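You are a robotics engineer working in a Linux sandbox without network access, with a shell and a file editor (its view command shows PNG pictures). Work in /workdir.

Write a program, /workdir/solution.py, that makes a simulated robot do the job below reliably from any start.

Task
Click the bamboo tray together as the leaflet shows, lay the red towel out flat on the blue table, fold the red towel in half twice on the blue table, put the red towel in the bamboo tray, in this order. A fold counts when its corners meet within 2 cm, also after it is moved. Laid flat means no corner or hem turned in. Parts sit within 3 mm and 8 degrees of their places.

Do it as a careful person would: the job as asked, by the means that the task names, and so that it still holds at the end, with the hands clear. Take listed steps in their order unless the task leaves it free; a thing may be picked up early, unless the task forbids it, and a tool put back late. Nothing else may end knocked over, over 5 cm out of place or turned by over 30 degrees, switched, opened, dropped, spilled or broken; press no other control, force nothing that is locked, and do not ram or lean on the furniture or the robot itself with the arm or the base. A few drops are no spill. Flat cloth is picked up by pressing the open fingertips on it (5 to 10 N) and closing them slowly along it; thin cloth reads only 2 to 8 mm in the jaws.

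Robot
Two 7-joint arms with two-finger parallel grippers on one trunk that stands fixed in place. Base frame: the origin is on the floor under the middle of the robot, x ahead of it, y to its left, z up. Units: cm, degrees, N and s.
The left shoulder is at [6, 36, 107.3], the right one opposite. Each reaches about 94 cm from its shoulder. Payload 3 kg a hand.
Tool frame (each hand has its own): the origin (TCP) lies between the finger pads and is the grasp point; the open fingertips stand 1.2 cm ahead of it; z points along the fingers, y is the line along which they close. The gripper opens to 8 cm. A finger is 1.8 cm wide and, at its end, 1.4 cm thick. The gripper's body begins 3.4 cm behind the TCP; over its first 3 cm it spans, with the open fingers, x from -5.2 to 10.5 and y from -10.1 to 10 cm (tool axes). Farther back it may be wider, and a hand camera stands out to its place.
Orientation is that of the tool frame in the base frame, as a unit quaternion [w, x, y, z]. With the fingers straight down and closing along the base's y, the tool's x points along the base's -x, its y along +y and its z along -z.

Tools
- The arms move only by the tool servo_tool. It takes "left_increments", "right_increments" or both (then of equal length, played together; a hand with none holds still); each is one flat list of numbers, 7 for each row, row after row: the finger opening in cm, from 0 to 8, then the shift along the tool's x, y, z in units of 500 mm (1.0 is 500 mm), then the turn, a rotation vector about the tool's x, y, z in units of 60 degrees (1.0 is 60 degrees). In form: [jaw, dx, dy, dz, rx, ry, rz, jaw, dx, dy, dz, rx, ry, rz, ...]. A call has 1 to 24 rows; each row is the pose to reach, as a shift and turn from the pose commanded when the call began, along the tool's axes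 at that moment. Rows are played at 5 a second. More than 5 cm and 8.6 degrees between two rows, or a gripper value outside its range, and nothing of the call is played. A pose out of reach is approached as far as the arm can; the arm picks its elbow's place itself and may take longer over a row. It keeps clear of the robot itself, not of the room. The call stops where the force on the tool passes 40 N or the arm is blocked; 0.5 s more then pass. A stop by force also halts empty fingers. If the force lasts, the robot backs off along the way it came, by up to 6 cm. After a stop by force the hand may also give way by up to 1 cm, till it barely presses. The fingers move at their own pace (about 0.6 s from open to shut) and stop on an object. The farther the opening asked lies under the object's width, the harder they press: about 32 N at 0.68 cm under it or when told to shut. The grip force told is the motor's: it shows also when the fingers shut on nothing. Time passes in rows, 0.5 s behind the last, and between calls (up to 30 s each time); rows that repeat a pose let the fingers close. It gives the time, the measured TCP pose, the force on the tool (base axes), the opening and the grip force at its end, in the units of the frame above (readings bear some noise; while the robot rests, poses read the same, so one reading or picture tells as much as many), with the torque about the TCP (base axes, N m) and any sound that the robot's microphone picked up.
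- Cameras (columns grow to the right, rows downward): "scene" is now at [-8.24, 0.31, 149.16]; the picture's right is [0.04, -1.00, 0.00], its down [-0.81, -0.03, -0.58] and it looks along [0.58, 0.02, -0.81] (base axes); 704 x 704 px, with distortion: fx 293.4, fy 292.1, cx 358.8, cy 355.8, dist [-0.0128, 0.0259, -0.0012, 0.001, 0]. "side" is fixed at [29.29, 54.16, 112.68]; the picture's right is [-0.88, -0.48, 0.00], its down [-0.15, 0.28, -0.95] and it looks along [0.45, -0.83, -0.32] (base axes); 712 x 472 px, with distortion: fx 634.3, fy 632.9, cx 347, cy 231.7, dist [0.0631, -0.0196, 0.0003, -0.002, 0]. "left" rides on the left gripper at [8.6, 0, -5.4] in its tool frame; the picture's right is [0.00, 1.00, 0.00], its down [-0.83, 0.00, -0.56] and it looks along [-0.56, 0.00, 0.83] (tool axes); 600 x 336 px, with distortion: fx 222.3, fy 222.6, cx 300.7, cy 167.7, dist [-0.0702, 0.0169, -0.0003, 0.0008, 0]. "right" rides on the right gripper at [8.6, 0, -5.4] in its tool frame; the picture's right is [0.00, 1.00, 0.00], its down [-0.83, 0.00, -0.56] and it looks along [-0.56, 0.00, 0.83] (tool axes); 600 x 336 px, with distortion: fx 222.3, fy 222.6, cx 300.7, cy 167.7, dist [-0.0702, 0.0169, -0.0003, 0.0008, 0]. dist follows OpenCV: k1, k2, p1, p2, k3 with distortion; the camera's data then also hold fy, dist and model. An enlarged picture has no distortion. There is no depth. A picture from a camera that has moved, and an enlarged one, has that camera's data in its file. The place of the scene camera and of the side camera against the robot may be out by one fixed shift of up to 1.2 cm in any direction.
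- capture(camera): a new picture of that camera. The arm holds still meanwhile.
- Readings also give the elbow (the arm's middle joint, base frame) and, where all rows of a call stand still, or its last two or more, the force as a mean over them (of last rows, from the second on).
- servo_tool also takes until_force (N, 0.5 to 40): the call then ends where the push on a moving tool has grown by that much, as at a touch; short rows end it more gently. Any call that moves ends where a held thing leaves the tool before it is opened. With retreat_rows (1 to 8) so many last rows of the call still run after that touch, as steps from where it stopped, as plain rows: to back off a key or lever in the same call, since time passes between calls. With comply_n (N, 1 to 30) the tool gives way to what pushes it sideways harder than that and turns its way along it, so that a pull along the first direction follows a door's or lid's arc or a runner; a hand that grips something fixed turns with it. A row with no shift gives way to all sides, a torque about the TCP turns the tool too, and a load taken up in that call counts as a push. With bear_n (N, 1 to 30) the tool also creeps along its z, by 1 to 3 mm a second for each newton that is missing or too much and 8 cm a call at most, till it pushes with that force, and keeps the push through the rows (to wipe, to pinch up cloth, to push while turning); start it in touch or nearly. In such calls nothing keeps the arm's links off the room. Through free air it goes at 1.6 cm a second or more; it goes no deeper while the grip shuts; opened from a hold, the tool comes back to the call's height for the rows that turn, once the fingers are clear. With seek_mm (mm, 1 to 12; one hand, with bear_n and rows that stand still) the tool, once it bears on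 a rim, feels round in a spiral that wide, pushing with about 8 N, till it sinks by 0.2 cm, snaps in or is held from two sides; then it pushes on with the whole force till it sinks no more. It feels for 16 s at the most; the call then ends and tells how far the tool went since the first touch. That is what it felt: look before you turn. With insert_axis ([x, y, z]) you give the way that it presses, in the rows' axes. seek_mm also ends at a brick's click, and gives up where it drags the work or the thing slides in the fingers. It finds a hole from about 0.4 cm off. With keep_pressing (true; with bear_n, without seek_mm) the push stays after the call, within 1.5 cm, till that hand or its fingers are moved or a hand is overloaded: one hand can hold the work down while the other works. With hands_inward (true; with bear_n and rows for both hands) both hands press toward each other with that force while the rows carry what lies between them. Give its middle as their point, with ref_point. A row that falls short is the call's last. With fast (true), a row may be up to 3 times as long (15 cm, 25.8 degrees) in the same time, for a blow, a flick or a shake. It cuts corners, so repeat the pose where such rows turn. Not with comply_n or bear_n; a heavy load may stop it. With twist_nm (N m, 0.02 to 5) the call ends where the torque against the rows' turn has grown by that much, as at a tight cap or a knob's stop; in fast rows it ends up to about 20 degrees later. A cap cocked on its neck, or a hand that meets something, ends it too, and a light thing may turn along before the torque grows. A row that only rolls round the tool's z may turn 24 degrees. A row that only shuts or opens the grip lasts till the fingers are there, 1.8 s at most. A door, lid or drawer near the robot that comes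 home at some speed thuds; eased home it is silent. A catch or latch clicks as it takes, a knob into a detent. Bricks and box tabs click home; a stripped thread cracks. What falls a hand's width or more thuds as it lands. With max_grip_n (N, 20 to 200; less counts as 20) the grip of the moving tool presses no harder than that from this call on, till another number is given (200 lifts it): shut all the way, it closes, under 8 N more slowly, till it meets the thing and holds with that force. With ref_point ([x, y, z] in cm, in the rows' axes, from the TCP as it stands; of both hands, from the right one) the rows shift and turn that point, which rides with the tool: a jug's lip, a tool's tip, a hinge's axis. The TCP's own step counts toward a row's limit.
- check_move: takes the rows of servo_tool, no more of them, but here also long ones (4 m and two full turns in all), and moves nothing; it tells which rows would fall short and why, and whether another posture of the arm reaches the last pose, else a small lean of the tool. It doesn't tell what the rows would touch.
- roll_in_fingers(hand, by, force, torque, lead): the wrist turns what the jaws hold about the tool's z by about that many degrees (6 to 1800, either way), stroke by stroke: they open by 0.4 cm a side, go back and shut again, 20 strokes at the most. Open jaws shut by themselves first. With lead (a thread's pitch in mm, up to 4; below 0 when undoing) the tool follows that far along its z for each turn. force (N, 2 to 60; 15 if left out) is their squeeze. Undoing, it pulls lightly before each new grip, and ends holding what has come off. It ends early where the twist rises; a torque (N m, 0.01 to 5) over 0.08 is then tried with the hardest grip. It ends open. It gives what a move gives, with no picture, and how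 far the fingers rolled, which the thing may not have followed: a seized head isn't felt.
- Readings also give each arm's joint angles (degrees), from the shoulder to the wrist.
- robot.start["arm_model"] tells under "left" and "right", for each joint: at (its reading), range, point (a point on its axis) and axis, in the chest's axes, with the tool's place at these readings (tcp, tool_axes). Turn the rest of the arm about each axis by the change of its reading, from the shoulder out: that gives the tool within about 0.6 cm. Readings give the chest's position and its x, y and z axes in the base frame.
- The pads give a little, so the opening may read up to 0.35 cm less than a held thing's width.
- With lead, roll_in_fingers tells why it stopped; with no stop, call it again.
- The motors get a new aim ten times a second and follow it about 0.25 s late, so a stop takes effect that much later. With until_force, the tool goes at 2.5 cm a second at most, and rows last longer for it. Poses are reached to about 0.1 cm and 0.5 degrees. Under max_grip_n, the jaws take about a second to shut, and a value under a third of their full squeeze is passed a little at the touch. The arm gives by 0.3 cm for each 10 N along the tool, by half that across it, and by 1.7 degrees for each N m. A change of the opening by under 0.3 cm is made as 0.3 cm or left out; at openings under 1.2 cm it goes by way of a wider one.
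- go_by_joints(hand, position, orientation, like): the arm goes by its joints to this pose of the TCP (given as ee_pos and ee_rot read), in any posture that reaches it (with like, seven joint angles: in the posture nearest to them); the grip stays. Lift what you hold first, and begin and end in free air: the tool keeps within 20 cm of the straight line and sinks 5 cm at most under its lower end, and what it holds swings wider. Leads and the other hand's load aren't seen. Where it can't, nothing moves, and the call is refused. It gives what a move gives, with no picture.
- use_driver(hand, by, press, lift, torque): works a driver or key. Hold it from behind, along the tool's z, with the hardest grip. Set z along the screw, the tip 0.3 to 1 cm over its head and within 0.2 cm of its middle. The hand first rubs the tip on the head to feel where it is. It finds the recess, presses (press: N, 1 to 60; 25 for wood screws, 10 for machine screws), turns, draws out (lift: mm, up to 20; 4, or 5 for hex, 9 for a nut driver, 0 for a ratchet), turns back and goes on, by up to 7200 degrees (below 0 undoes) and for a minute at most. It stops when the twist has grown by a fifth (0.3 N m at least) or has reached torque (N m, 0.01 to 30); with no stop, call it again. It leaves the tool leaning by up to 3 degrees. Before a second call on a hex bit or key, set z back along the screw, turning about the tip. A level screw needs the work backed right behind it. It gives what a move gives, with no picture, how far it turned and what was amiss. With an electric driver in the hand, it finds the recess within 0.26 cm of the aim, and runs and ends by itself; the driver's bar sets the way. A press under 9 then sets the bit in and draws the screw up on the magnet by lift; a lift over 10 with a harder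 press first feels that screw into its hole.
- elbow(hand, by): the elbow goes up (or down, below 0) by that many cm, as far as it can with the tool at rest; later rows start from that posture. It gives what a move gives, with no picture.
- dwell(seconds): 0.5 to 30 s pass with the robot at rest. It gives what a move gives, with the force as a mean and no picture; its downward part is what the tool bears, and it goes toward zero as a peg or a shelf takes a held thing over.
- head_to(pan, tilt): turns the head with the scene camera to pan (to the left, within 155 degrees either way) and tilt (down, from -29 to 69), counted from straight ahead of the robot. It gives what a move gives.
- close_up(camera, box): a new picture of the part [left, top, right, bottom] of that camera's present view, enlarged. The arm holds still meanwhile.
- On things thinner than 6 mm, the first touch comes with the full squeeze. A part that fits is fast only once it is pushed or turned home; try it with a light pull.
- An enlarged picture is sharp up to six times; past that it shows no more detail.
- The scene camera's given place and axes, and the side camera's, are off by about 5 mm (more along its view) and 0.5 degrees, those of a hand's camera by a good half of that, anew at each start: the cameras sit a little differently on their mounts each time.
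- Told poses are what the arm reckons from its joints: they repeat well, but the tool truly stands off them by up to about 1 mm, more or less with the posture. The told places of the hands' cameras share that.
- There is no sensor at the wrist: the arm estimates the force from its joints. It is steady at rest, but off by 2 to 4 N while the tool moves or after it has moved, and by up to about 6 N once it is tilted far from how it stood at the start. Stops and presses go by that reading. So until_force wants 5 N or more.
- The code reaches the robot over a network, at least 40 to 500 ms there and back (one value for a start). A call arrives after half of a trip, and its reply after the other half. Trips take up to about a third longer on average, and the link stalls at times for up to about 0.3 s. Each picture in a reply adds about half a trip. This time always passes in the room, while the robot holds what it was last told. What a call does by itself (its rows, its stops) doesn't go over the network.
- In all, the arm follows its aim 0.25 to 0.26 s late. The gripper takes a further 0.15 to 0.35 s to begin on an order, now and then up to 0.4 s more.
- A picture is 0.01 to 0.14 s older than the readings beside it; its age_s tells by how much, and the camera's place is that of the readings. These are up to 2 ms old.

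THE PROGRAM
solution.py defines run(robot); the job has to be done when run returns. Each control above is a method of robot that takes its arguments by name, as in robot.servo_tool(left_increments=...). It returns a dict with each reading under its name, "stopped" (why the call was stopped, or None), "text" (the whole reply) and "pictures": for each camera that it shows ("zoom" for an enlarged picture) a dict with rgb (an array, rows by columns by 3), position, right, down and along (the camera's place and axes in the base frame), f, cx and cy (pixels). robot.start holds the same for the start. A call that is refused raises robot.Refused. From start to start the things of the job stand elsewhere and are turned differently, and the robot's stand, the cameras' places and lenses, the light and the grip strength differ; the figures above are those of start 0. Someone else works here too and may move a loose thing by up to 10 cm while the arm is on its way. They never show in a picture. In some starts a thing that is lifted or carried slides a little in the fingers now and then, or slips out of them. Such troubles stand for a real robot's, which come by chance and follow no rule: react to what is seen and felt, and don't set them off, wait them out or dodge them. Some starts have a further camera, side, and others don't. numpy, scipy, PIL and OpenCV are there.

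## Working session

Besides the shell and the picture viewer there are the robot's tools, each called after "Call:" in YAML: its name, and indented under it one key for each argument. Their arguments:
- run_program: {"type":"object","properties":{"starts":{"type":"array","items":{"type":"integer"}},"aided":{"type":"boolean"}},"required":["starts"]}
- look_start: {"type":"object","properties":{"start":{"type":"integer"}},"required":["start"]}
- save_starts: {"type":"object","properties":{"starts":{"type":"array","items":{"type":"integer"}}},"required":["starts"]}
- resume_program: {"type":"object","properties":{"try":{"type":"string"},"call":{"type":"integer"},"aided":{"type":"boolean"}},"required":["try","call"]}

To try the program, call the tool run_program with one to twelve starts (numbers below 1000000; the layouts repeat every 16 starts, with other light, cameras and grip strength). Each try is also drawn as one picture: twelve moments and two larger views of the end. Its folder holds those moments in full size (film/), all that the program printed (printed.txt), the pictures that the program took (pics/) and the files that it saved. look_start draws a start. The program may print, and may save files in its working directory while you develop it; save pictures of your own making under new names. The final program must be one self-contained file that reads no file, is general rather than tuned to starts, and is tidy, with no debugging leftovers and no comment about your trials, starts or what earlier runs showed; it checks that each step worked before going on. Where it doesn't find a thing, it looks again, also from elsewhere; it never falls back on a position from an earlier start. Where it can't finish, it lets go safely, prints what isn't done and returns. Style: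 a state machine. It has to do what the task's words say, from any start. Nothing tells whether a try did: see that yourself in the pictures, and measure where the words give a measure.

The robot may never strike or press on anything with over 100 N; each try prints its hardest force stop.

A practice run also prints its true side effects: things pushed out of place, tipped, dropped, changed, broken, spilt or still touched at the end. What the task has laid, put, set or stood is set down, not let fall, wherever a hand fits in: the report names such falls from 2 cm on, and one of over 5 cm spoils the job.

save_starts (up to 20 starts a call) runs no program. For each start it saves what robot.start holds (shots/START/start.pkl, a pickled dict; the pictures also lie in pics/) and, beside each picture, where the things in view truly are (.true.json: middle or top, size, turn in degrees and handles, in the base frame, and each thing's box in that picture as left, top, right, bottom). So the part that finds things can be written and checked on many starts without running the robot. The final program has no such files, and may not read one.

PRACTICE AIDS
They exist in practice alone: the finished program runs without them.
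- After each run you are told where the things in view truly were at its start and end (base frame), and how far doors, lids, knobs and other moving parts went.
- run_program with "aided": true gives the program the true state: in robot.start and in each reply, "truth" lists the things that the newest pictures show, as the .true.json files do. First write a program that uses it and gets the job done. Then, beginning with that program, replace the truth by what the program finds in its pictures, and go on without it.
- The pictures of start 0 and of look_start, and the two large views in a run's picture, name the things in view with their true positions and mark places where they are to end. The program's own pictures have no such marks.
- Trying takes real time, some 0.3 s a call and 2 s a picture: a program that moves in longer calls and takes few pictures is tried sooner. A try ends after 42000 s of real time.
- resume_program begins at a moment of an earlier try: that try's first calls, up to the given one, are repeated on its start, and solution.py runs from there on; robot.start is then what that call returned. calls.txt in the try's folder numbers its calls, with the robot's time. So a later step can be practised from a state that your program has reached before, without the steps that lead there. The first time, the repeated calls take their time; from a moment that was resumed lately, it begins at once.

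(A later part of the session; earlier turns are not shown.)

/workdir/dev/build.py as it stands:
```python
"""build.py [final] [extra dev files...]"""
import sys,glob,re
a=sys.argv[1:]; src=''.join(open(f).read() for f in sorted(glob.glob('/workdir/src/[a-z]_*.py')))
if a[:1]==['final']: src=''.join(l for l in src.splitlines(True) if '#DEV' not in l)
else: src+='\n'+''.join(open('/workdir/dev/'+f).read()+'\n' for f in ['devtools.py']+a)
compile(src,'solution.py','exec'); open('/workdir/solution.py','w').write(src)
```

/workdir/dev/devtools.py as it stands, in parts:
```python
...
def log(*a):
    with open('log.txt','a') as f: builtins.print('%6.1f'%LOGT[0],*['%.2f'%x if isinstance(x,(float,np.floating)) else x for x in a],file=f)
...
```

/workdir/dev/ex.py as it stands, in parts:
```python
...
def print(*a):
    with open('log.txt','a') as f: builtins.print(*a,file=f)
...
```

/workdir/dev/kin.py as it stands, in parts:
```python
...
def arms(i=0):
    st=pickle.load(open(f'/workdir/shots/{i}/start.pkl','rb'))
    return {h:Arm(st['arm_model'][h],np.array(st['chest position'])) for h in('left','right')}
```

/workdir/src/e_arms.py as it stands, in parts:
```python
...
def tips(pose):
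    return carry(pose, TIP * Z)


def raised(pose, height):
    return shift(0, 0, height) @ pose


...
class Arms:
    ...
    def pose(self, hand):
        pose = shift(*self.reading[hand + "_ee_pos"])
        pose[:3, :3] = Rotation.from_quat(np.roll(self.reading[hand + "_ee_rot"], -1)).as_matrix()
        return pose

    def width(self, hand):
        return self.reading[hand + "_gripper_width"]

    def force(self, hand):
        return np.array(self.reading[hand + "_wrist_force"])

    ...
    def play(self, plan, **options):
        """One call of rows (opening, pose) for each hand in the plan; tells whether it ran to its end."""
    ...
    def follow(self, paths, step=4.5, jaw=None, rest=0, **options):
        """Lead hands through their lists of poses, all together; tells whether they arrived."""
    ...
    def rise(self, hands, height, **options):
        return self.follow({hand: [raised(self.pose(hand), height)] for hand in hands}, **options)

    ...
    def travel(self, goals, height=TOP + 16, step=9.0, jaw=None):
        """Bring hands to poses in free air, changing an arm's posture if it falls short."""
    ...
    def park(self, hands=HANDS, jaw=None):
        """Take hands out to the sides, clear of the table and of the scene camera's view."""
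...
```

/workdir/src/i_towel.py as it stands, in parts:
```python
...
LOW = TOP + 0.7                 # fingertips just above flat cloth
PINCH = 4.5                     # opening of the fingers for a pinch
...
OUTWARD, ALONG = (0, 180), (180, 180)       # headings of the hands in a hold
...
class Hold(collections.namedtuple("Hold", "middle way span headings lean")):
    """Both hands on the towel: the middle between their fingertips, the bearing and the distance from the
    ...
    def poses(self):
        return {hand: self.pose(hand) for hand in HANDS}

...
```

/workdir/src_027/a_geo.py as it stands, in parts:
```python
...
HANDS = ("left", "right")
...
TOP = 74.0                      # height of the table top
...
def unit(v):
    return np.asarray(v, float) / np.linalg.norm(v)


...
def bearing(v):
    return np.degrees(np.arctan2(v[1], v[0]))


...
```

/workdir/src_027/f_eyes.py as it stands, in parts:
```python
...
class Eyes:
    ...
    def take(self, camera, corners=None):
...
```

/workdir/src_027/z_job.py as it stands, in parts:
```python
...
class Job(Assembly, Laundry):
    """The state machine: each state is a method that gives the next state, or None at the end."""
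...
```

View /workdir/dev/m.png

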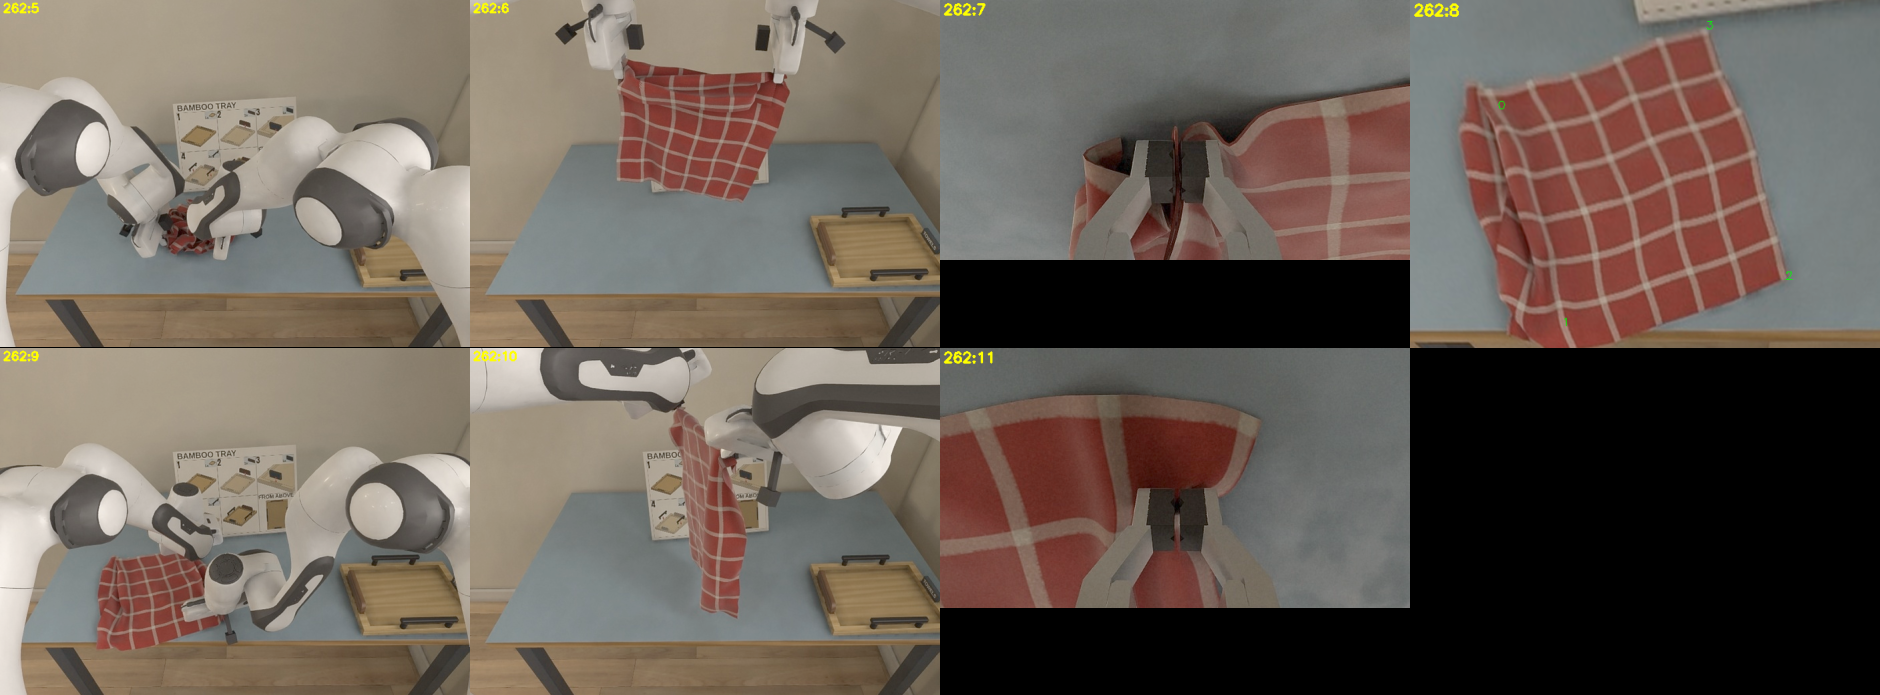

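View /workdir/runs/028_start262/film.png

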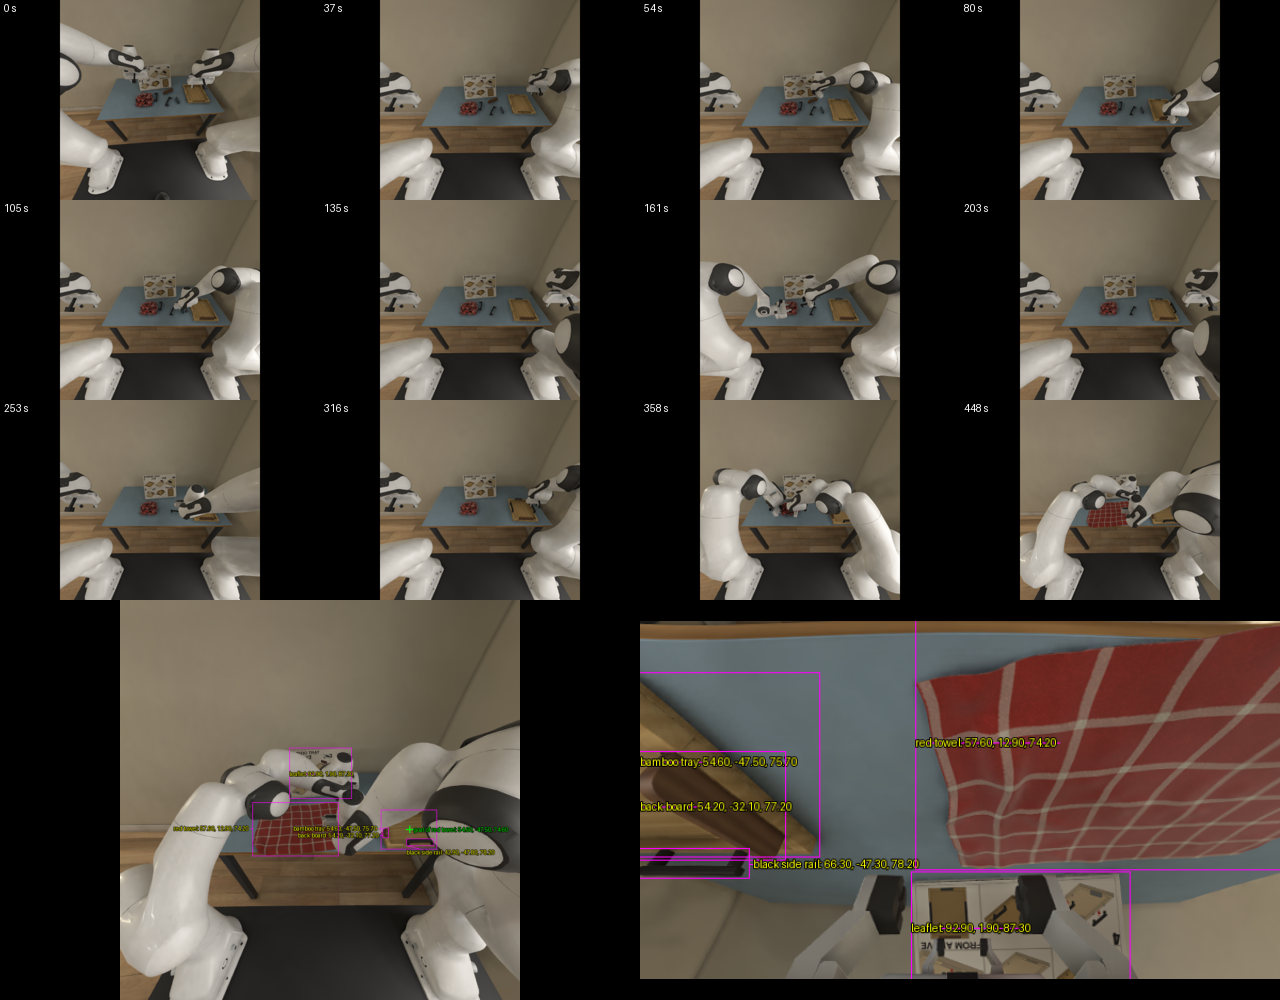

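```bash
cd /workdir/runs; for r in 017 018 021 022 024 027; do echo "$r: $(cat ${r}_start*/log.txt 2>/dev/null | grep -c ' pinch ') pinch lines"; done; grep -h -A1 "crease Hold" 024_start*/log.txt | grep pinch | grep -o "), [0-9.]*)" | tr -d '),\n' ; echo; ls ../dev/x*.py; grep -n "bear_n" -B3 ../src_024/i_towel.py | head -30; for r in 014 015 016 017 018 019 020 021 022; do f=$(ls -d ${r}_start* | head -1); echo "== $r"; grep -n -B2 "bear_n" $f/solution.py | grep -i "wide\|opening\|jaw\|PINCH" | cut -c1-220 | head -4; done; python3 - <<'E'
import cv2
im=cv2.imread('/workdir/runs/028_start262/film/11_448s.png'); print(im.shape)
h,w=im.shape[:2]; c=im[int(h*.45):int(h*.68),int(w*.28):int(w*.62)]; cv2.imwrite('/workdir/dev/m.png',cv2.resize(c,None,fx=4,fy=4,interpolation=cv2.INTER_CUBIC))
E
```

```text
017: 8 pinch lines
018: 1 pinch lines
021: 45 pinch lines
022: 123 pinch lines
024: 123 pinch lines
027: 101 pinch lines
 0.24 0.44 0.25 0.47 0.24 0.24 0.23 0.0 0.22 0.25
../dev/x1.py
../dev/x2.py
../dev/x3.py
../dev/x4.py
../dev/x5.py
../dev/x6.py
104-            self.come_down(goals)
105-            pushed = {hand: shift(*(slack[hand] if slack else ())) @ arms.pose(hand) for hand in goals}
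106-            arms.play({hand: [(PINCH, arms.pose(hand))] * 3 + [(opening, pushed[hand]) for opening in (PINCH, 2.5, 0, 0)]
107:                       for hand in goals}, bear_n=force)
108-            if max(map(arms.width, goals)) > 0.7:
109-                log("  still open", [arms.width(h) for h in goals])  #DEV
110:                arms.play({hand: [(0, arms.pose(hand))] * 4 for hand in goals}, bear_n=force)
--
131-        steps = int(np.clip(max(apart(hold.pose(hand), goal.pose(hand)) @ [0.7, 0.15] for hand in HANDS) + 3, 4, 18))
132-        holds = [hold] * 5 + hold.towards(goal, steps) + [goal]
133-        arms.play({hand: [(1.3, raised(step.pose(hand), arms.pose(hand)[2, 3] - hold.pose(hand)[2, 3])) for step in holds]
134:                   for hand in HANDS}, bear_n=V.press)
== 014
== 015
== 016
== 017
1196-            arms.play({hand: [(opening, arms.pose(hand)) for opening in (4.5, 4.5, 4.5, 2.5, 0)] for hand in waiting},
== 018
1201-            arms.play({hand: [(opening, arms.pose(hand)) for opening in (4.5, 4.5, 4.5, 2.5, 0)] for hand in waiting},
== 019
1300-            arms.play({hand: [(PINCH, arms.pose(hand))] * 3 + [(opening, pushed[hand]) for opening in (PINCH, 2.5, 0)]
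== 020
1303-            arms.play({hand: [(PINCH, arms.pose(hand))] * 3 + [(opening, pushed[hand]) for opening in (PINCH, 2.5, 0)]
1409-        arms.travel(hold.at(z=TOP + 7).poses(), jaw=1.3)
== 021
1322-            arms.play({hand: [(PINCH, arms.pose(hand))] * 3 + [(opening, pushed[hand]) for opening in (PINCH, 2.5, 0)]
== 022
1400-            arms.play({hand: [(PINCH, arms.pose(hand))] * 3 + [(opening, pushed[hand]) for opening in (PINCH, 2.5, 0, 0)]
(400, 640, 3)
```

View /workdir/dev/m.png

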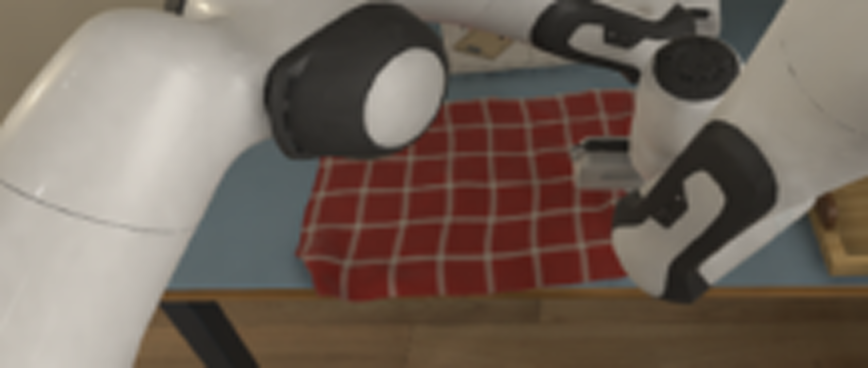

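```bash
cd /workdir/dev; cat > x7.py <<'E'
def run(robot):
    import time,random
    t=time.time(); job=Job(robot); arms=job.arms
    random.seed(int(np.asarray(robot.start['pictures']['scene']['rgb'],np.int64).sum()))
    C=np.array([q for q in robot.start['truth'] if q['name']=='red towel'][0]['own_corners']); C[:,2]=TOP
    a,b=sorted(sorted(C,key=lambda c:c[0])[:2],key=lambda c:c[1]); e=unit(b-a); n=np.cross(e,Z); way=bearing(e)
    conds=[(s,f,l) for s in('fast','slow','cap') for f in(5,8,13) for l in(0,18)]; random.shuffle(conds)
    places=[(r,c) for r in(3.6,13,22) for c in(5,17,11,23)]
    try:
      for k,((r,c),(s,f,l)) in enumerate(zip(places,conds)):
        hold=Hold(a+(c+12)*e+r*n+(LOW-TOP+l/65)*Z,way,24,OUTWARD,np.outer([l,-l],e)); goals=hold.poses()
        if k==0: arms.travel({h:raised(g,4) for h,g in goals.items()},jaw=PINCH)
        else: arms.follow({h:[raised(arms.pose(h),3),raised(g,3),raised(g,1.5)] for h,g in goals.items()},jaw=PINCH)
        arms.follow({h:[g] for h,g in goals.items()},step=1.5,until_force=18); f0=[arms.force(h) for h in HANDS]
        ops={'fast':[4.5]*4+[2.25,0,0],'slow':[4.5]*4+[4,3.5,3,2.5,2,1.5,0,0,0],'cap':[4.5]*4+[0]*6}[s]
        arms.play({h:[(o,arms.pose(h)) for o in ops] for h in HANDS},bear_n=f,max_grip_n=20 if s=='cap' else 200)
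        w0=[arms.width(h) for h in HANDS]
        if max(w0)>.7: arms.play({h:[(0,arms.pose(h))]*4 for h in HANDS},bear_n=f)
        for i,h in enumerate(HANDS): log('P',s,f,l,r,c,h,arms.width(h),w0[i],tips(arms.pose(h))[2],arms.force(h)[2],f0[i][2],arms.reading[h+'_torque'][1],np.degrees(arms.pose(h)[2,1]))
        arms.play({h:[(o,arms.pose(h)) for o in (2,4.5,4.5,4.5)] for h in HANDS},bear_n=6,max_grip_n=200)
      arms.rise(HANDS,8); arms.park(); job.eyes.take('scene',(130,200,570,520))
    except Exception as e: log(traceback.format_exc()[-700:])
    log('END real',time.time()-t)
E
python3 build.py x7.py
```

```text
(no output)
```

Call:
run_program:
  starts: [1,2,3,5,14,18,34,50,66,241,243,261]
  aided: true

```text
start 1: the program ran to its end; ended at 148 s after 55 calls; force stops 6, the hardest at 78 N; side effects: none; picture: runs/029_start1/film.png
truly, at the start (base frame, cm): bamboo tray middle [58.2, -40.5, 75.7], turned 73.0 degrees; back board middle [66.3, -9.3, 76.7], turned -92.0 degrees; name block middle [56.6, -13.0, 76.1], turned -89.0 degrees; black side rail middle [74.2, -6.9, 74.8], turned 10.0 degrees; black side rail middle [40.4, -14.1, 75.7], turned -119.0 degrees; red towel middle [53.7, 18.4, 74.1], its own corners [[31.8, -3.6, 74.1], [66.9, -8.9, 74.1], [75.3, 39.5, 74.1], [40.2, 45.7, 74.1]], 100% lying open; blue table top [66.5, -5.0, 74.0], turned -90.0 degrees; bamboo tray top [58.2, -40.5, 74.6], turned 73.0 degrees
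truly, at the end (base frame, cm): bamboo tray middle [58.2, -40.5, 75.7], turned 73.0 degrees; back board middle [62.5, -6.9, 76.7], turned -71.0 degrees; name block middle [56.6, -13.0, 76.1], turned -89.0 degrees; black side rail middle [74.2, -6.9, 74.8], turned 10.0 degrees; black side rail middle [40.4, -14.1, 75.7], turned -119.0 degrees; red towel middle [50.1, 19.8, 74.3], its own corners [[31.8, -4.0, 74.1], [60.5, -4.6, 74.1], [68.6, 41.9, 74.1], [36.9, 45.1, 74.1]], 87% lying open; blue table top [66.5, -5.0, 74.0], turned -90.0 degrees; bamboo tray top [58.2, -40.5, 74.6], turned 73.0 degrees

start 2: the program ran to its end; ended at 176 s after 52 calls; force stops 0; side effects: none; picture: runs/029_start2/film.png
truly, at the start (base frame, cm): bamboo tray middle [66.9, -37.5, 75.7], turned 35.0 degrees; back board middle [64.8, -7.1, 76.6], turned -109.0 degrees; name block middle [71.9, -3.6, 76.2], turned -118.0 degrees; black side rail middle [50.4, -4.5, 74.8], turned 86.0 degrees; black side rail middle [49.9, -11.4, 74.8], turned 86.0 degrees; red towel middle [63.8, 24.8, 74.1], its own corners [[45.8, -0.7, 74.1], [81.2, -0.6, 74.1], [81.4, 49.2, 74.1], [45.9, 49.3, 74.1]], 100% lying open; blue table top [76.5, 0.0, 74.0], turned -90.0 degrees; bamboo tray top [66.9, -37.5, 74.6], turned 35.0 degrees; leaflet middle [100.6, -0.8, 87.3], turned -90.0 degrees
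truly, at the end (base frame, cm): bamboo tray middle [66.9, -37.5, 75.7], turned 35.0 degrees; back board middle [64.7, -7.3, 76.6], turned -108.0 degrees; name block middle [70.8, -3.3, 76.1], turned -101.0 degrees; black side rail middle [50.4, -4.5, 74.8], turned 86.0 degrees; black side rail middle [49.9, -11.4, 74.8], turned 86.0 degrees; red towel middle [58.9, 25.3, 74.3], its own corners [[43.9, -0.6, 74.1], [76.0, 2.2, 74.1], [73.4, 50.1, 74.1], [42.1, 48.6, 74.1]], 88% lying open; blue table top [76.5, 0.0, 74.0], turned -90.0 degrees; bamboo tray top [66.9, -37.5, 74.6], turned 35.0 degrees

start 3: the program ran to its end; ended at 152 s after 54 calls; force stops 0; side effects: none; picture: runs/029_start3/film.png
truly, at the start (base frame, cm): bamboo tray middle [64.5, -40.5, 75.7], turned 79.0 degrees; back board middle [78.5, -9.9, 76.6], turned -61.0 degrees; name block middle [50.6, -4.5, 76.2], turned -173.0 degrees; black side rail middle [58.4, -17.8, 74.8], turned -100.0 degrees; red towel middle [64.2, 21.8, 74.2], its own corners [[52.9, -6.9, 74.1], [86.9, 1.2, 74.4], [75.5, 49.8, 74.1], [41.0, 41.4, 74.1]], 100% lying open; blue table top [76.5, -5.0, 74.0], turned -90.0 degrees; bamboo tray top [64.5, -40.5, 74.6], turned 79.0 degrees
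truly, at the end (base frame, cm): bamboo tray middle [64.5, -40.5, 75.7], turned 79.0 degrees; back board middle [78.6, -10.0, 76.6], turned -61.0 degrees; name block middle [50.7, -3.8, 76.2], turned -165.0 degrees; black side rail middle [69.8, 3.1, 74.8], turned 100.0 degrees; black side rail middle [58.4, -17.8, 74.8], turned -100.0 degrees; red towel middle [63.2, 21.2, 74.4], its own corners [[54.4, -5.6, 74.1], [83.8, 1.6, 74.1], [71.6, 48.4, 74.1], [41.8, 39.5, 74.1]], 86% lying open; blue table top [76.5, -5.0, 74.0], turned -90.0 degrees; bamboo tray top [64.5, -40.5, 74.6], turned 79.0 degrees

start 5: the program ran to its end; ended at 140 s after 54 calls; force stops 7, the hardest at 61 N; side effects: none; picture: runs/029_start5/film.png
truly, at the start (base frame, cm): bamboo tray middle [57.3, -37.8, 75.7], turned 75.0 degrees; back board middle [73.8, -6.5, 76.6], turned -96.0 degrees; name block middle [67.5, -9.2, 76.1], turned -56.0 degrees; black side rail middle [49.1, -0.9, 74.8], turned -136.0 degrees; black side rail middle [54.4, -14.7, 74.8], turned 115.0 degrees; red towel middle [57.6, 24.2, 74.1], its own corners [[47.7, -5.0, 75.8], [81.3, 4.8, 75.2], [67.5, 52.7, 74.1], [33.5, 42.6, 73.8]], 100% lying open; blue table top [71.5, 0.0, 74.0], turned -90.0 degrees; bamboo tray top [57.3, -37.8, 74.6], turned 75.0 degrees; leaflet middle [91.1, 0.8, 87.3], turned -85.0 degrees
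truly, at the end (base frame, cm): bamboo tray middle [57.3, -37.8, 75.7], turned 75.0 degrees; back board middle [73.8, -6.5, 76.6], turned -96.0 degrees; name block middle [67.5, -9.2, 76.1], turned -56.0 degrees; black side rail middle [51.2, -2.1, 74.8], turned -145.0 degrees; black side rail middle [54.4, -14.7, 74.8], turned 115.0 degrees; red towel middle [51.7, 24.1, 74.1], its own corners [[45.5, -3.6, 74.1], [75.6, 9.5, 74.1], [58.8, 51.4, 74.1], [35.1, 39.7, 65.6]], 86% lying open; blue table top [71.5, 0.0, 74.0], turned -90.0 degrees; bamboo tray top [57.3, -37.8, 74.6], turned 75.0 degrees

start 14: the program ran to its end; ended at 145 s after 53 calls; force stops 0; side effects: none; picture: runs/029_start14/film.png
truly, at the start (base frame, cm): bamboo tray middle [75.2, -42.1, 75.7], turned 173.0 degrees; back board middle [83.8, -10.7, 76.6], turned -94.0 degrees; name block middle [72.6, -15.4, 76.1], turned 92.0 degrees; black side rail middle [58.5, -4.8, 74.8], turned 95.0 degrees; black side rail middle [61.2, -18.8, 74.8], turned -97.0 degrees; red towel middle [66.2, 19.3, 74.1], its own corners [[42.5, 3.4, 69.2], [71.1, -10.8, 74.1], [92.2, 34.5, 74.1], [59.8, 49.0, 74.1]], 100% lying open; blue table top [81.5, -5.0, 74.0], turned -90.0 degrees; bamboo tray top [75.2, -42.1, 74.6], turned 173.0 degrees; leaflet middle [99.9, -0.9, 87.3], turned -91.0 degrees
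truly, at the end (base frame, cm): bamboo tray middle [75.2, -42.1, 75.7], turned 173.0 degrees; back board middle [83.8, -10.7, 76.6], turned -94.0 degrees; name block middle [72.6, -15.4, 76.1], turned 92.0 degrees; black side rail middle [58.5, -4.8, 74.8], turned 95.0 degrees; black side rail middle [61.2, -18.8, 74.8], turned -97.0 degrees; red towel middle [63.4, 22.5, 74.0], its own corners [[45.2, 9.0, 65.1], [66.3, -5.8, 75.4], [88.3, 36.6, 74.1], [60.7, 51.1, 74.1]], 88% lying open; blue table top [81.5, -5.0, 74.0], turned -90.0 degrees; bamboo tray top [75.2, -42.1, 74.6], turned 173.0 degrees

start 18: the program ran to its end; ended at 110 s after 40 calls; force stops 2, the hardest at 57 N; side effects: red towel is still touched; picture: runs/029_start18/film.png
truly, at the start (base frame, cm): bamboo tray middle [66.9, -37.5, 75.7], turned 35.0 degrees; back board middle [64.8, -7.1, 76.6], turned -109.0 degrees; name block middle [71.9, -3.6, 76.2], turned -118.0 degrees; black side rail middle [50.4, -4.5, 74.8], turned 86.0 degrees; black side rail middle [49.9, -11.4, 74.8], turned 86.0 degrees; red towel middle [63.8, 24.7, 74.1], its own corners [[45.8, -0.7, 74.1], [81.2, -0.6, 74.1], [81.4, 49.2, 74.1], [45.9, 49.3, 74.1]], 100% lying open; blue table top [76.5, 0.0, 74.0], turned -90.0 degrees; bamboo tray top [66.9, -37.5, 74.6], turned 35.0 degrees
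truly, at the end (base frame, cm): bamboo tray middle [66.9, -37.5, 75.7], turned 35.0 degrees; back board middle [64.8, -7.1, 76.6], turned -109.0 degrees; name block middle [70.7, -3.2, 76.1], turned -100.0 degrees; black side rail middle [50.4, -4.5, 74.8], turned 86.0 degrees; black side rail middle [49.9, -11.4, 74.8], turned 86.0 degrees; red towel middle [60.2, 26.3, 74.4], its own corners [[45.6, 1.5, 74.1], [74.8, 2.7, 74.1], [72.1, 50.5, 74.1], [43.5, 48.5, 74.1]], 82% lying open; blue table top [76.5, 0.0, 74.0], turned -90.0 degrees; bamboo tray top [66.9, -37.5, 74.6], turned 35.0 degrees; leaflet middle [100.6, -0.9, 87.3], turned -90.0 degrees

start 34: the program ran to its end; ended at 143 s after 53 calls; force stops 0; side effects: none; picture: runs/029_start34/film.png
truly, at the start (base frame, cm): bamboo tray middle [66.9, -37.5, 75.7], turned 35.0 degrees; back board middle [64.8, -7.1, 76.6], turned -109.0 degrees; name block middle [71.9, -3.6, 76.2], turned -118.0 degrees; black side rail middle [50.4, -4.5, 74.8], turned 86.0 degrees; black side rail middle [49.9, -11.4, 74.8], turned 86.0 degrees; red towel middle [63.8, 24.7, 74.1], its own corners [[45.8, -0.7, 74.1], [81.2, -0.6, 74.1], [81.4, 49.2, 74.1], [45.9, 49.3, 74.1]], 100% lying open; blue table top [76.5, 0.0, 74.0], turned -90.0 degrees; bamboo tray top [66.9, -37.5, 74.6], turned 35.0 degrees
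truly, at the end (base frame, cm): bamboo tray middle [66.9, -37.5, 75.7], turned 35.0 degrees; back board middle [64.7, -7.4, 76.6], turned -108.0 degrees; name block middle [69.6, -3.0, 76.1], turned -84.0 degrees; black side rail middle [50.4, -4.5, 74.8], turned 86.0 degrees; black side rail middle [49.9, -11.4, 74.8], turned 86.0 degrees; red towel middle [59.8, 25.3, 74.2], its own corners [[43.6, -0.2, 74.1], [76.6, 1.1, 74.1], [76.0, 49.8, 74.1], [42.3, 48.2, 74.1]], 94% lying open; blue table top [76.5, 0.0, 74.0], turned -90.0 degrees; bamboo tray top [66.9, -37.5, 74.6], turned 35.0 degrees

start 50: the program ran to its end; ended at 157 s after 54 calls; force stops 0; side effects: none; picture: runs/029_start50/film.png
truly, at the start (base frame, cm): bamboo tray middle [66.9, -37.5, 75.7], turned 35.0 degrees; back board middle [64.8, -7.1, 76.6], turned -109.0 degrees; name block middle [71.9, -3.6, 76.2], turned -118.0 degrees; black side rail middle [50.4, -4.5, 74.8], turned 86.0 degrees; black side rail middle [49.9, -11.4, 74.8], turned 86.0 degrees; red towel middle [63.8, 24.8, 74.1], its own corners [[45.8, -0.7, 74.1], [81.2, -0.6, 74.1], [81.4, 49.2, 74.1], [45.9, 49.3, 74.1]], 100% lying open; blue table top [76.5, 0.0, 74.0], turned -90.0 degrees; bamboo tray top [66.9, -37.5, 74.6], turned 35.0 degrees
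truly, at the end (base frame, cm): bamboo tray middle [66.9, -37.5, 75.7], turned 35.0 degrees; back board middle [64.7, -7.3, 76.6], turned -109.0 degrees; name block middle [70.4, -3.2, 76.1], turned -95.0 degrees; black side rail middle [50.4, -4.5, 74.8], turned 86.0 degrees; black side rail middle [49.9, -11.4, 74.8], turned 86.0 degrees; red towel middle [59.7, 25.4, 74.2], its own corners [[44.6, -0.5, 74.1], [76.3, 1.3, 74.1], [74.5, 50.5, 74.1], [42.7, 48.5, 74.1]], 94% lying open; blue table top [76.5, 0.0, 74.0], turned -90.0 degrees; bamboo tray top [66.9, -37.5, 74.6], turned 35.0 degrees

start 66: the program ran to its end; ended at 153 s after 54 calls; force stops 0; side effects: none; picture: runs/029_start66/film.png
truly, at the start (base frame, cm): bamboo tray middle [66.9, -37.5, 75.7], turned 35.0 degrees; back board middle [64.8, -7.1, 76.6], turned -109.0 degrees; name block middle [71.9, -3.6, 76.2], turned -118.0 degrees; black side rail middle [50.4, -4.5, 74.8], turned 86.0 degrees; black side rail middle [49.9, -11.4, 74.8], turned 86.0 degrees; red towel middle [63.8, 24.8, 74.1], its own corners [[45.8, -0.7, 74.1], [81.2, -0.6, 74.1], [81.4, 49.2, 74.1], [45.9, 49.3, 74.1]], 100% lying open; blue table top [76.5, 0.0, 74.0], turned -90.0 degrees; bamboo tray top [66.9, -37.5, 74.6], turned 35.0 degrees
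truly, at the end (base frame, cm): bamboo tray middle [66.9, -37.5, 75.7], turned 35.0 degrees; back board middle [64.8, -7.1, 76.6], turned -109.0 degrees; name block middle [70.4, -3.5, 76.1], turned -97.0 degrees; black side rail middle [50.4, -4.5, 74.8], turned 86.0 degrees; black side rail middle [49.9, -11.4, 74.8], turned 86.0 degrees; red towel middle [59.5, 24.9, 74.4], its own corners [[46.1, -0.8, 74.1], [70.1, 0.4, 74.1], [74.5, 48.8, 74.1], [44.5, 48.6, 74.1]], 84% lying open; blue table top [76.5, 0.0, 74.0], turned -90.0 degrees; bamboo tray top [66.9, -37.5, 74.6], turned 35.0 degrees

start 241: the program ran to its end; ended at 132 s after 55 calls; force stops 6, the hardest at 88 N; side effects: none; picture: runs/029_start241/film.png
truly, at the start (base frame, cm): bamboo tray middle [58.2, -40.4, 75.7], turned 73.0 degrees; back board middle [66.3, -9.3, 76.7], turned -92.0 degrees; name block middle [56.6, -13.0, 76.1], turned -89.0 degrees; black side rail middle [74.2, -6.9, 74.8], turned 10.0 degrees; black side rail middle [40.4, -14.1, 75.7], turned -119.0 degrees; red towel middle [53.7, 18.5, 74.1], its own corners [[31.8, -3.6, 74.1], [66.9, -8.9, 74.1], [75.2, 39.6, 74.1], [40.2, 45.7, 74.1]], 100% lying open; blue table top [66.5, -5.0, 74.0], turned -90.0 degrees; bamboo tray top [58.2, -40.4, 74.6], turned 73.0 degrees
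truly, at the end (base frame, cm): bamboo tray middle [58.2, -40.4, 75.7], turned 73.0 degrees; back board middle [66.7, -7.2, 74.7], turned -73.0 degrees; name block middle [56.6, -13.0, 76.1], turned -89.0 degrees; black side rail middle [74.2, -6.9, 74.8], turned 10.0 degrees; black side rail middle [40.4, -14.1, 75.7], turned -119.0 degrees; red towel middle [51.5, 18.6, 74.3], its own corners [[32.0, -4.1, 74.1], [62.5, -7.4, 74.1], [70.5, 40.6, 74.1], [37.7, 43.3, 74.1]], 90% lying open; blue table top [66.5, -5.0, 74.0], turned -90.0 degrees; bamboo tray top [58.2, -40.4, 74.6], turned 73.0 degrees

start 243: the program ran to its end; ended at 152 s after 58 calls; force stops 3, the hardest at 60 N; side effects: none; picture: runs/029_start243/film.png
truly, at the start (base frame, cm): bamboo tray middle [64.5, -40.5, 75.7], turned 79.0 degrees; back board middle [78.5, -9.9, 76.6], turned -61.0 degrees; name block middle [50.6, -4.5, 76.2], turned -173.0 degrees; black side rail middle [69.9, 1.7, 74.8], turned 92.0 degrees; black side rail middle [58.4, -17.8, 74.8], turned -100.0 degrees; red towel middle [64.2, 21.8, 74.2], its own corners [[52.9, -6.9, 74.1], [86.9, 1.2, 74.4], [75.5, 49.8, 74.1], [41.0, 41.4, 74.1]], 100% lying open; blue table top [76.5, -5.0, 74.0], turned -90.0 degrees; bamboo tray top [64.5, -40.5, 74.6], turned 79.0 degrees
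truly, at the end (base frame, cm): bamboo tray middle [64.5, -40.5, 75.7], turned 79.0 degrees; back board middle [78.5, -9.9, 76.6], turned -61.0 degrees; name block middle [51.5, -3.2, 76.2], turned -161.0 degrees; black side rail middle [71.9, 4.2, 74.8], turned 107.0 degrees; black side rail middle [58.4, -17.8, 74.8], turned -100.0 degrees; red towel middle [62.9, 21.8, 74.5], its own corners [[53.7, -4.6, 74.1], [82.6, 2.9, 74.1], [69.3, 48.9, 74.1], [42.5, 39.8, 74.1]], 82% lying open; blue table top [76.5, -5.0, 74.0], turned -90.0 degrees; bamboo tray top [64.5, -40.5, 74.6], turned 79.0 degrees

start 261: the program ran to its end; ended at 148 s after 54 calls; force stops 4, the hardest at 55 N; side effects: none; picture: runs/029_start261/film.png
truly, at the start (base frame, cm): bamboo tray middle [57.3, -37.8, 75.7], turned 75.0 degrees; back board middle [73.8, -6.5, 76.6], turned -96.0 degrees; name block middle [67.5, -9.2, 76.1], turned -56.0 degrees; black side rail middle [49.1, -0.9, 74.8], turned -136.0 degrees; black side rail middle [54.4, -14.7, 74.8], turned 115.0 degrees; red towel middle [57.6, 24.2, 74.1], its own corners [[47.7, -5.0, 75.8], [81.3, 4.8, 75.2], [67.5, 52.7, 74.1], [33.5, 42.6, 73.8]], 100% lying open; blue table top [71.5, 0.0, 74.0], turned -90.0 degrees; bamboo tray top [57.3, -37.8, 74.6], turned 75.0 degrees; leaflet middle [91.1, 0.8, 87.3], turned -85.0 degrees
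truly, at the end (base frame, cm): bamboo tray middle [57.3, -37.8, 75.7], turned 75.0 degrees; back board middle [73.8, -6.5, 76.6], turned -96.0 degrees; name block middle [67.5, -9.2, 76.1], turned -56.0 degrees; black side rail middle [49.5, -1.5, 74.8], turned -133.0 degrees; black side rail middle [54.4, -14.7, 74.8], turned 115.0 degrees; red towel middle [52.6, 23.2, 74.2], its own corners [[46.2, -4.5, 74.1], [73.7, 4.2, 74.1], [62.1, 50.5, 74.1], [34.5, 40.3, 67.6]], 88% lying open; blue table top [71.5, 0.0, 74.0], turned -90.0 degrees; bamboo tray top [57.3, -37.8, 74.6], turned 75.0 degrees
```

```bash
cd /workdir/runs; tail -qn1 029_start*/log.txt | tr '\n' ';'; cat > ../dev/p7.py <<'E'
import glob,sys,numpy as np,collections
R=[l[7:].split()+[d] for d in glob.glob(f'/workdir/runs/{sys.argv[1]}_start*') for l in open(d+'/log.txt') if l[7:9]=='P ']
def tab(*ks):
    G=collections.defaultdict(list)
    for r in R: G[tuple(r[k] for k in ks)].append(float(r[7]))
    for g in sorted(G):
        w=np.array(G[g]); print(g,len(w),'empty',(w<.1).sum(),'thin',((w>=.1)&(w<.19)).sum(),'ok',((w>=.19)&(w<.38)).sum(),'wad',(w>=.38).sum())
    print()
print(); tab(1);tab(2);tab(3);tab(4);tab(6);tab(1,2,3)
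E
python3 ../dev/p7.py 029
```

```text
 147.9 END real 1140.01; 144.7 END real 1101.94; 109.7 END real 869.86; 175.6 END real 1221.18; 131.5 END real 1004.00; 151.9 END real 1346.94; 147.4 END real 1067.50; 151.3 END real 1323.16; 142.2 END real 945.78; 139.7 END real 1072.72; 156.1 END real 1016.79; 152.7 END real 1104.92;
('cap',) 98 empty 20 thin 0 ok 73 wad 5
('fast',) 88 empty 18 thin 4 ok 56 wad 10
('slow',) 96 empty 14 thin 4 ok 54 wad 24

('13',) 88 empty 11 thin 1 ok 48 wad 28
('5',) 86 empty 19 thin 7 ok 57 wad 3
('8',) 108 empty 22 thin 0 ok 78 wad 8

('0',) 138 empty 32 thin 5 ok 82 wad 19
('18',) 144 empty 20 thin 3 ok 101 wad 20

('13',) 96 empty 4 thin 1 ok 74 wad 17
('22',) 90 empty 31 thin 4 ok 51 wad 4
('3.60',) 96 empty 17 thin 3 ok 58 wad 18

('left',) 141 empty 25 thin 2 ok 96 wad 18
('right',) 141 empty 27 thin 6 ok 87 wad 21

('cap', '13', '0') 16 empty 0 thin 0 ok 13 wad 3
('cap', '13', '18') 12 empty 0 thin 0 ok 12 wad 0
('cap', '5', '0') 18 empty 7 thin 0 ok 10 wad 1
('cap', '5', '18') 12 empty 3 thin 0 ok 9 wad 0
('cap', '8', '0') 20 empty 7 thin 0 ok 12 wad 1
('cap', '8', '18') 20 empty 3 thin 0 ok 17 wad 0
('fast', '13', '0') 10 empty 3 thin 0 ok 6 wad 1
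('fast', '13', '18') 14 empty 2 thin 0 ok 6 wad 6
('fast', '5', '0') 14 empty 3 thin 3 ok 8 wad 0
('fast', '5', '18') 14 empty 3 thin 1 ok 10 wad 0
('fast', '8', '0') 18 empty 4 thin 0 ok 12 wad 2
('fast', '8', '18') 18 empty 3 thin 0 ok 14 wad 1
('slow', '13', '0') 14 empty 5 thin 0 ok 2 wad 7
('slow', '13', '18') 22 empty 1 thin 1 ok 9 wad 11
('slow', '5', '0') 12 empty 0 thin 2 ok 9 wad 1
('slow', '5', '18') 16 empty 3 thin 1 ok 11 wad 1
('slow', '8', '0') 16 empty 3 thin 0 ok 10 wad 3
('slow', '8', '18') 16 empty 2 thin 0 ok 13 wad 1
```

```bash
cd /workdir/dev; cat > p7.py <<'E'
import glob,sys,numpy as np,collections
R=[l[7:].split()+[d[-3:]] for d in glob.glob(f'/workdir/runs/{sys.argv[1]}_start*') for l in open(d+'/log.txt') if l[7:9]=='P ']
R=[r for r in R if 73.9<float(r[9])<74.4+float(r[3])/60 and float(r[7])<2]
def tab(*ks):
    G=collections.defaultdict(list)
    for r in R: G[tuple(r[k] for k in ks)].append(float(r[7]))
    for g in sorted(G):
        w=np.array(G[g]); print(g,len(w),'empty',(w<.1).sum(),'thin',((w>=.1)&(w<.19)).sum(),'ok',((w>=.19)&(w<.38)).sum(),'wad',(w>=.38).sum())
    print()
tab(1,2);tab(3);tab(4)
for r in R:
    if float(r[7])<.1: print(*r[1:])
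for k in ('cap','slow','fast'): print(k,sorted(float(r[7]) for r in R if r[1]==k and float(r[7])>=.38), np.mean([float(r[8])>.7 for r in R if r[1]==k]).round(2))
E
python3 p7.py 029; grep -h "stopped" ../runs/029_start241/log.txt | cut -c1-260 | head -4
```

```text
('cap', '13') 27 empty 0 thin 0 ok 25 wad 2
('cap', '5') 25 empty 6 thin 0 ok 18 wad 1
('cap', '8') 37 empty 7 thin 0 ok 29 wad 1
('fast', '13') 21 empty 2 thin 0 ok 12 wad 7
('fast', '5') 26 empty 6 thin 4 ok 16 wad 0
('fast', '8') 31 empty 2 thin 0 ok 26 wad 3
('slow', '13') 30 empty 2 thin 1 ok 11 wad 16
('slow', '5') 28 empty 3 thin 3 ok 20 wad 2
('slow', '8') 29 empty 2 thin 0 ok 23 wad 4

('0',) 117 empty 16 thin 5 ok 80 wad 16
('18',) 137 empty 14 thin 3 ok 100 wad 20

('13',) 93 empty 4 thin 1 ok 73 wad 15
('22',) 68 empty 9 thin 4 ok 51 wad 4
('3.60',) 93 empty 17 thin 3 ok 56 wad 17

fast 13 0 3.60 5 right 0.00 4.49 74.22 1.30 1.00 -0.05 0.22 241
cap 8 0 3.60 17 left 0.00 3.20 74.20 0.90 0.00 -0.02 -0.16 241
cap 8 0 3.60 17 right 0.00 3.50 74.18 10.90 0.20 0.01 0.19 241
slow 5 18 3.60 23 right 0.00 0.00 74.44 6.10 3.80 -0.12 0.22 241
fast 5 0 3.60 5 left 0.00 0.00 74.19 3.30 1.20 -0.06 -0.32 261
cap 8 0 3.60 17 left 0.03 0.03 74.24 1.40 1.20 -0.08 -0.02 261
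fast 8 18 13 17 left 0.00 0.00 74.42 6.10 3.60 0.02 0.07 261
cap 8 18 13 23 left 0.00 0.00 74.45 10.00 1.80 -0.05 -0.11 261
fast 5 18 22 5 left 0.00 0.00 74.44 4.80 1.50 0.02 -0.17 261
fast 5 18 22 5 right 0.03 0.03 74.45 4.80 1.70 -0.10 -0.16 261
cap 5 18 22 17 left 0.00 0.00 74.43 4.30 1.40 0.03 0.18 261
fast 5 0 3.60 23 left 0.00 0.00 74.22 4.90 2.90 0.14 -0.08 rt2
cap 8 18 3.60 5 right 0.00 0.00 74.45 7.90 1.50 0.10 -0.25 rt3
slow 13 0 22 23 left 0.00 4.51 74.16 13.20 0.80 0.25 0.14 rt3
fast 5 0 3.60 5 right 0.00 0.00 74.21 5.60 2.40 0.19 -0.07 243
cap 8 0 3.60 17 right 0.00 2.11 74.24 2.30 1.50 0.06 -0.30 243
slow 8 0 22 5 right 0.00 0.00 74.18 8.10 15.30 -0.02 -0.19 243
cap 8 0 3.60 17 left 0.00 0.00 74.22 0.50 0.90 -0.14 0.07 rt1
slow 13 18 3.60 11 right 0.00 4.51 74.59 1.20 -0.70 0.01 0.28 rt1
cap 5 0 3.60 11 left 0.00 0.00 74.18 3.40 0.80 0.06 -0.16 t66
fast 8 0 22 17 left 0.00 2.29 74.15 7.20 0.40 0.01 0.16 t66
slow 8 0 22 23 left 0.00 4.01 74.15 3.80 0.90 -0.08 0.16 t66
cap 5 18 3.60 5 left 0.00 0.00 74.44 5.50 -1.60 0.07 0.19 rt5
fast 13 18 3.60 17 left 0.00 4.46 74.45 25.10 -0.40 0.10 0.12 rt5
cap 5 0 3.60 17 left 0.00 0.00 74.18 5.00 1.40 0.04 0.13 t14
cap 5 18 13 5 right 0.00 0.00 74.43 5.20 1.80 0.10 -0.23 t14
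slow 5 18 22 11 left 0.00 0.00 74.46 3.00 1.80 0.03 0.03 t14
cap 5 0 13 11 right 0.00 0.00 74.15 4.40 1.60 0.03 0.08 t18
fast 5 18 3.60 17 left 0.00 0.00 74.45 4.90 1.10 0.00 0.00 t50
slow 5 18 22 5 right 0.00 0.00 74.49 5.70 0.70 0.29 -0.29 t50
cap [0.51, 1.03, 1.08, 1.41] 0.11
slow [0.39, 0.41, 0.44, 0.46, 0.47, 0.51, 0.51, 0.51, 0.53, 0.55, 0.56, 0.63, 0.64, 0.65, 0.65, 0.66, 0.68, 0.82, 1.06, 1.15, 1.18, 1.5] 0.21
fast [0.38, 0.39, 0.4, 0.42, 0.43, 0.44, 0.46, 0.46, 0.49, 0.53] 0.06
```

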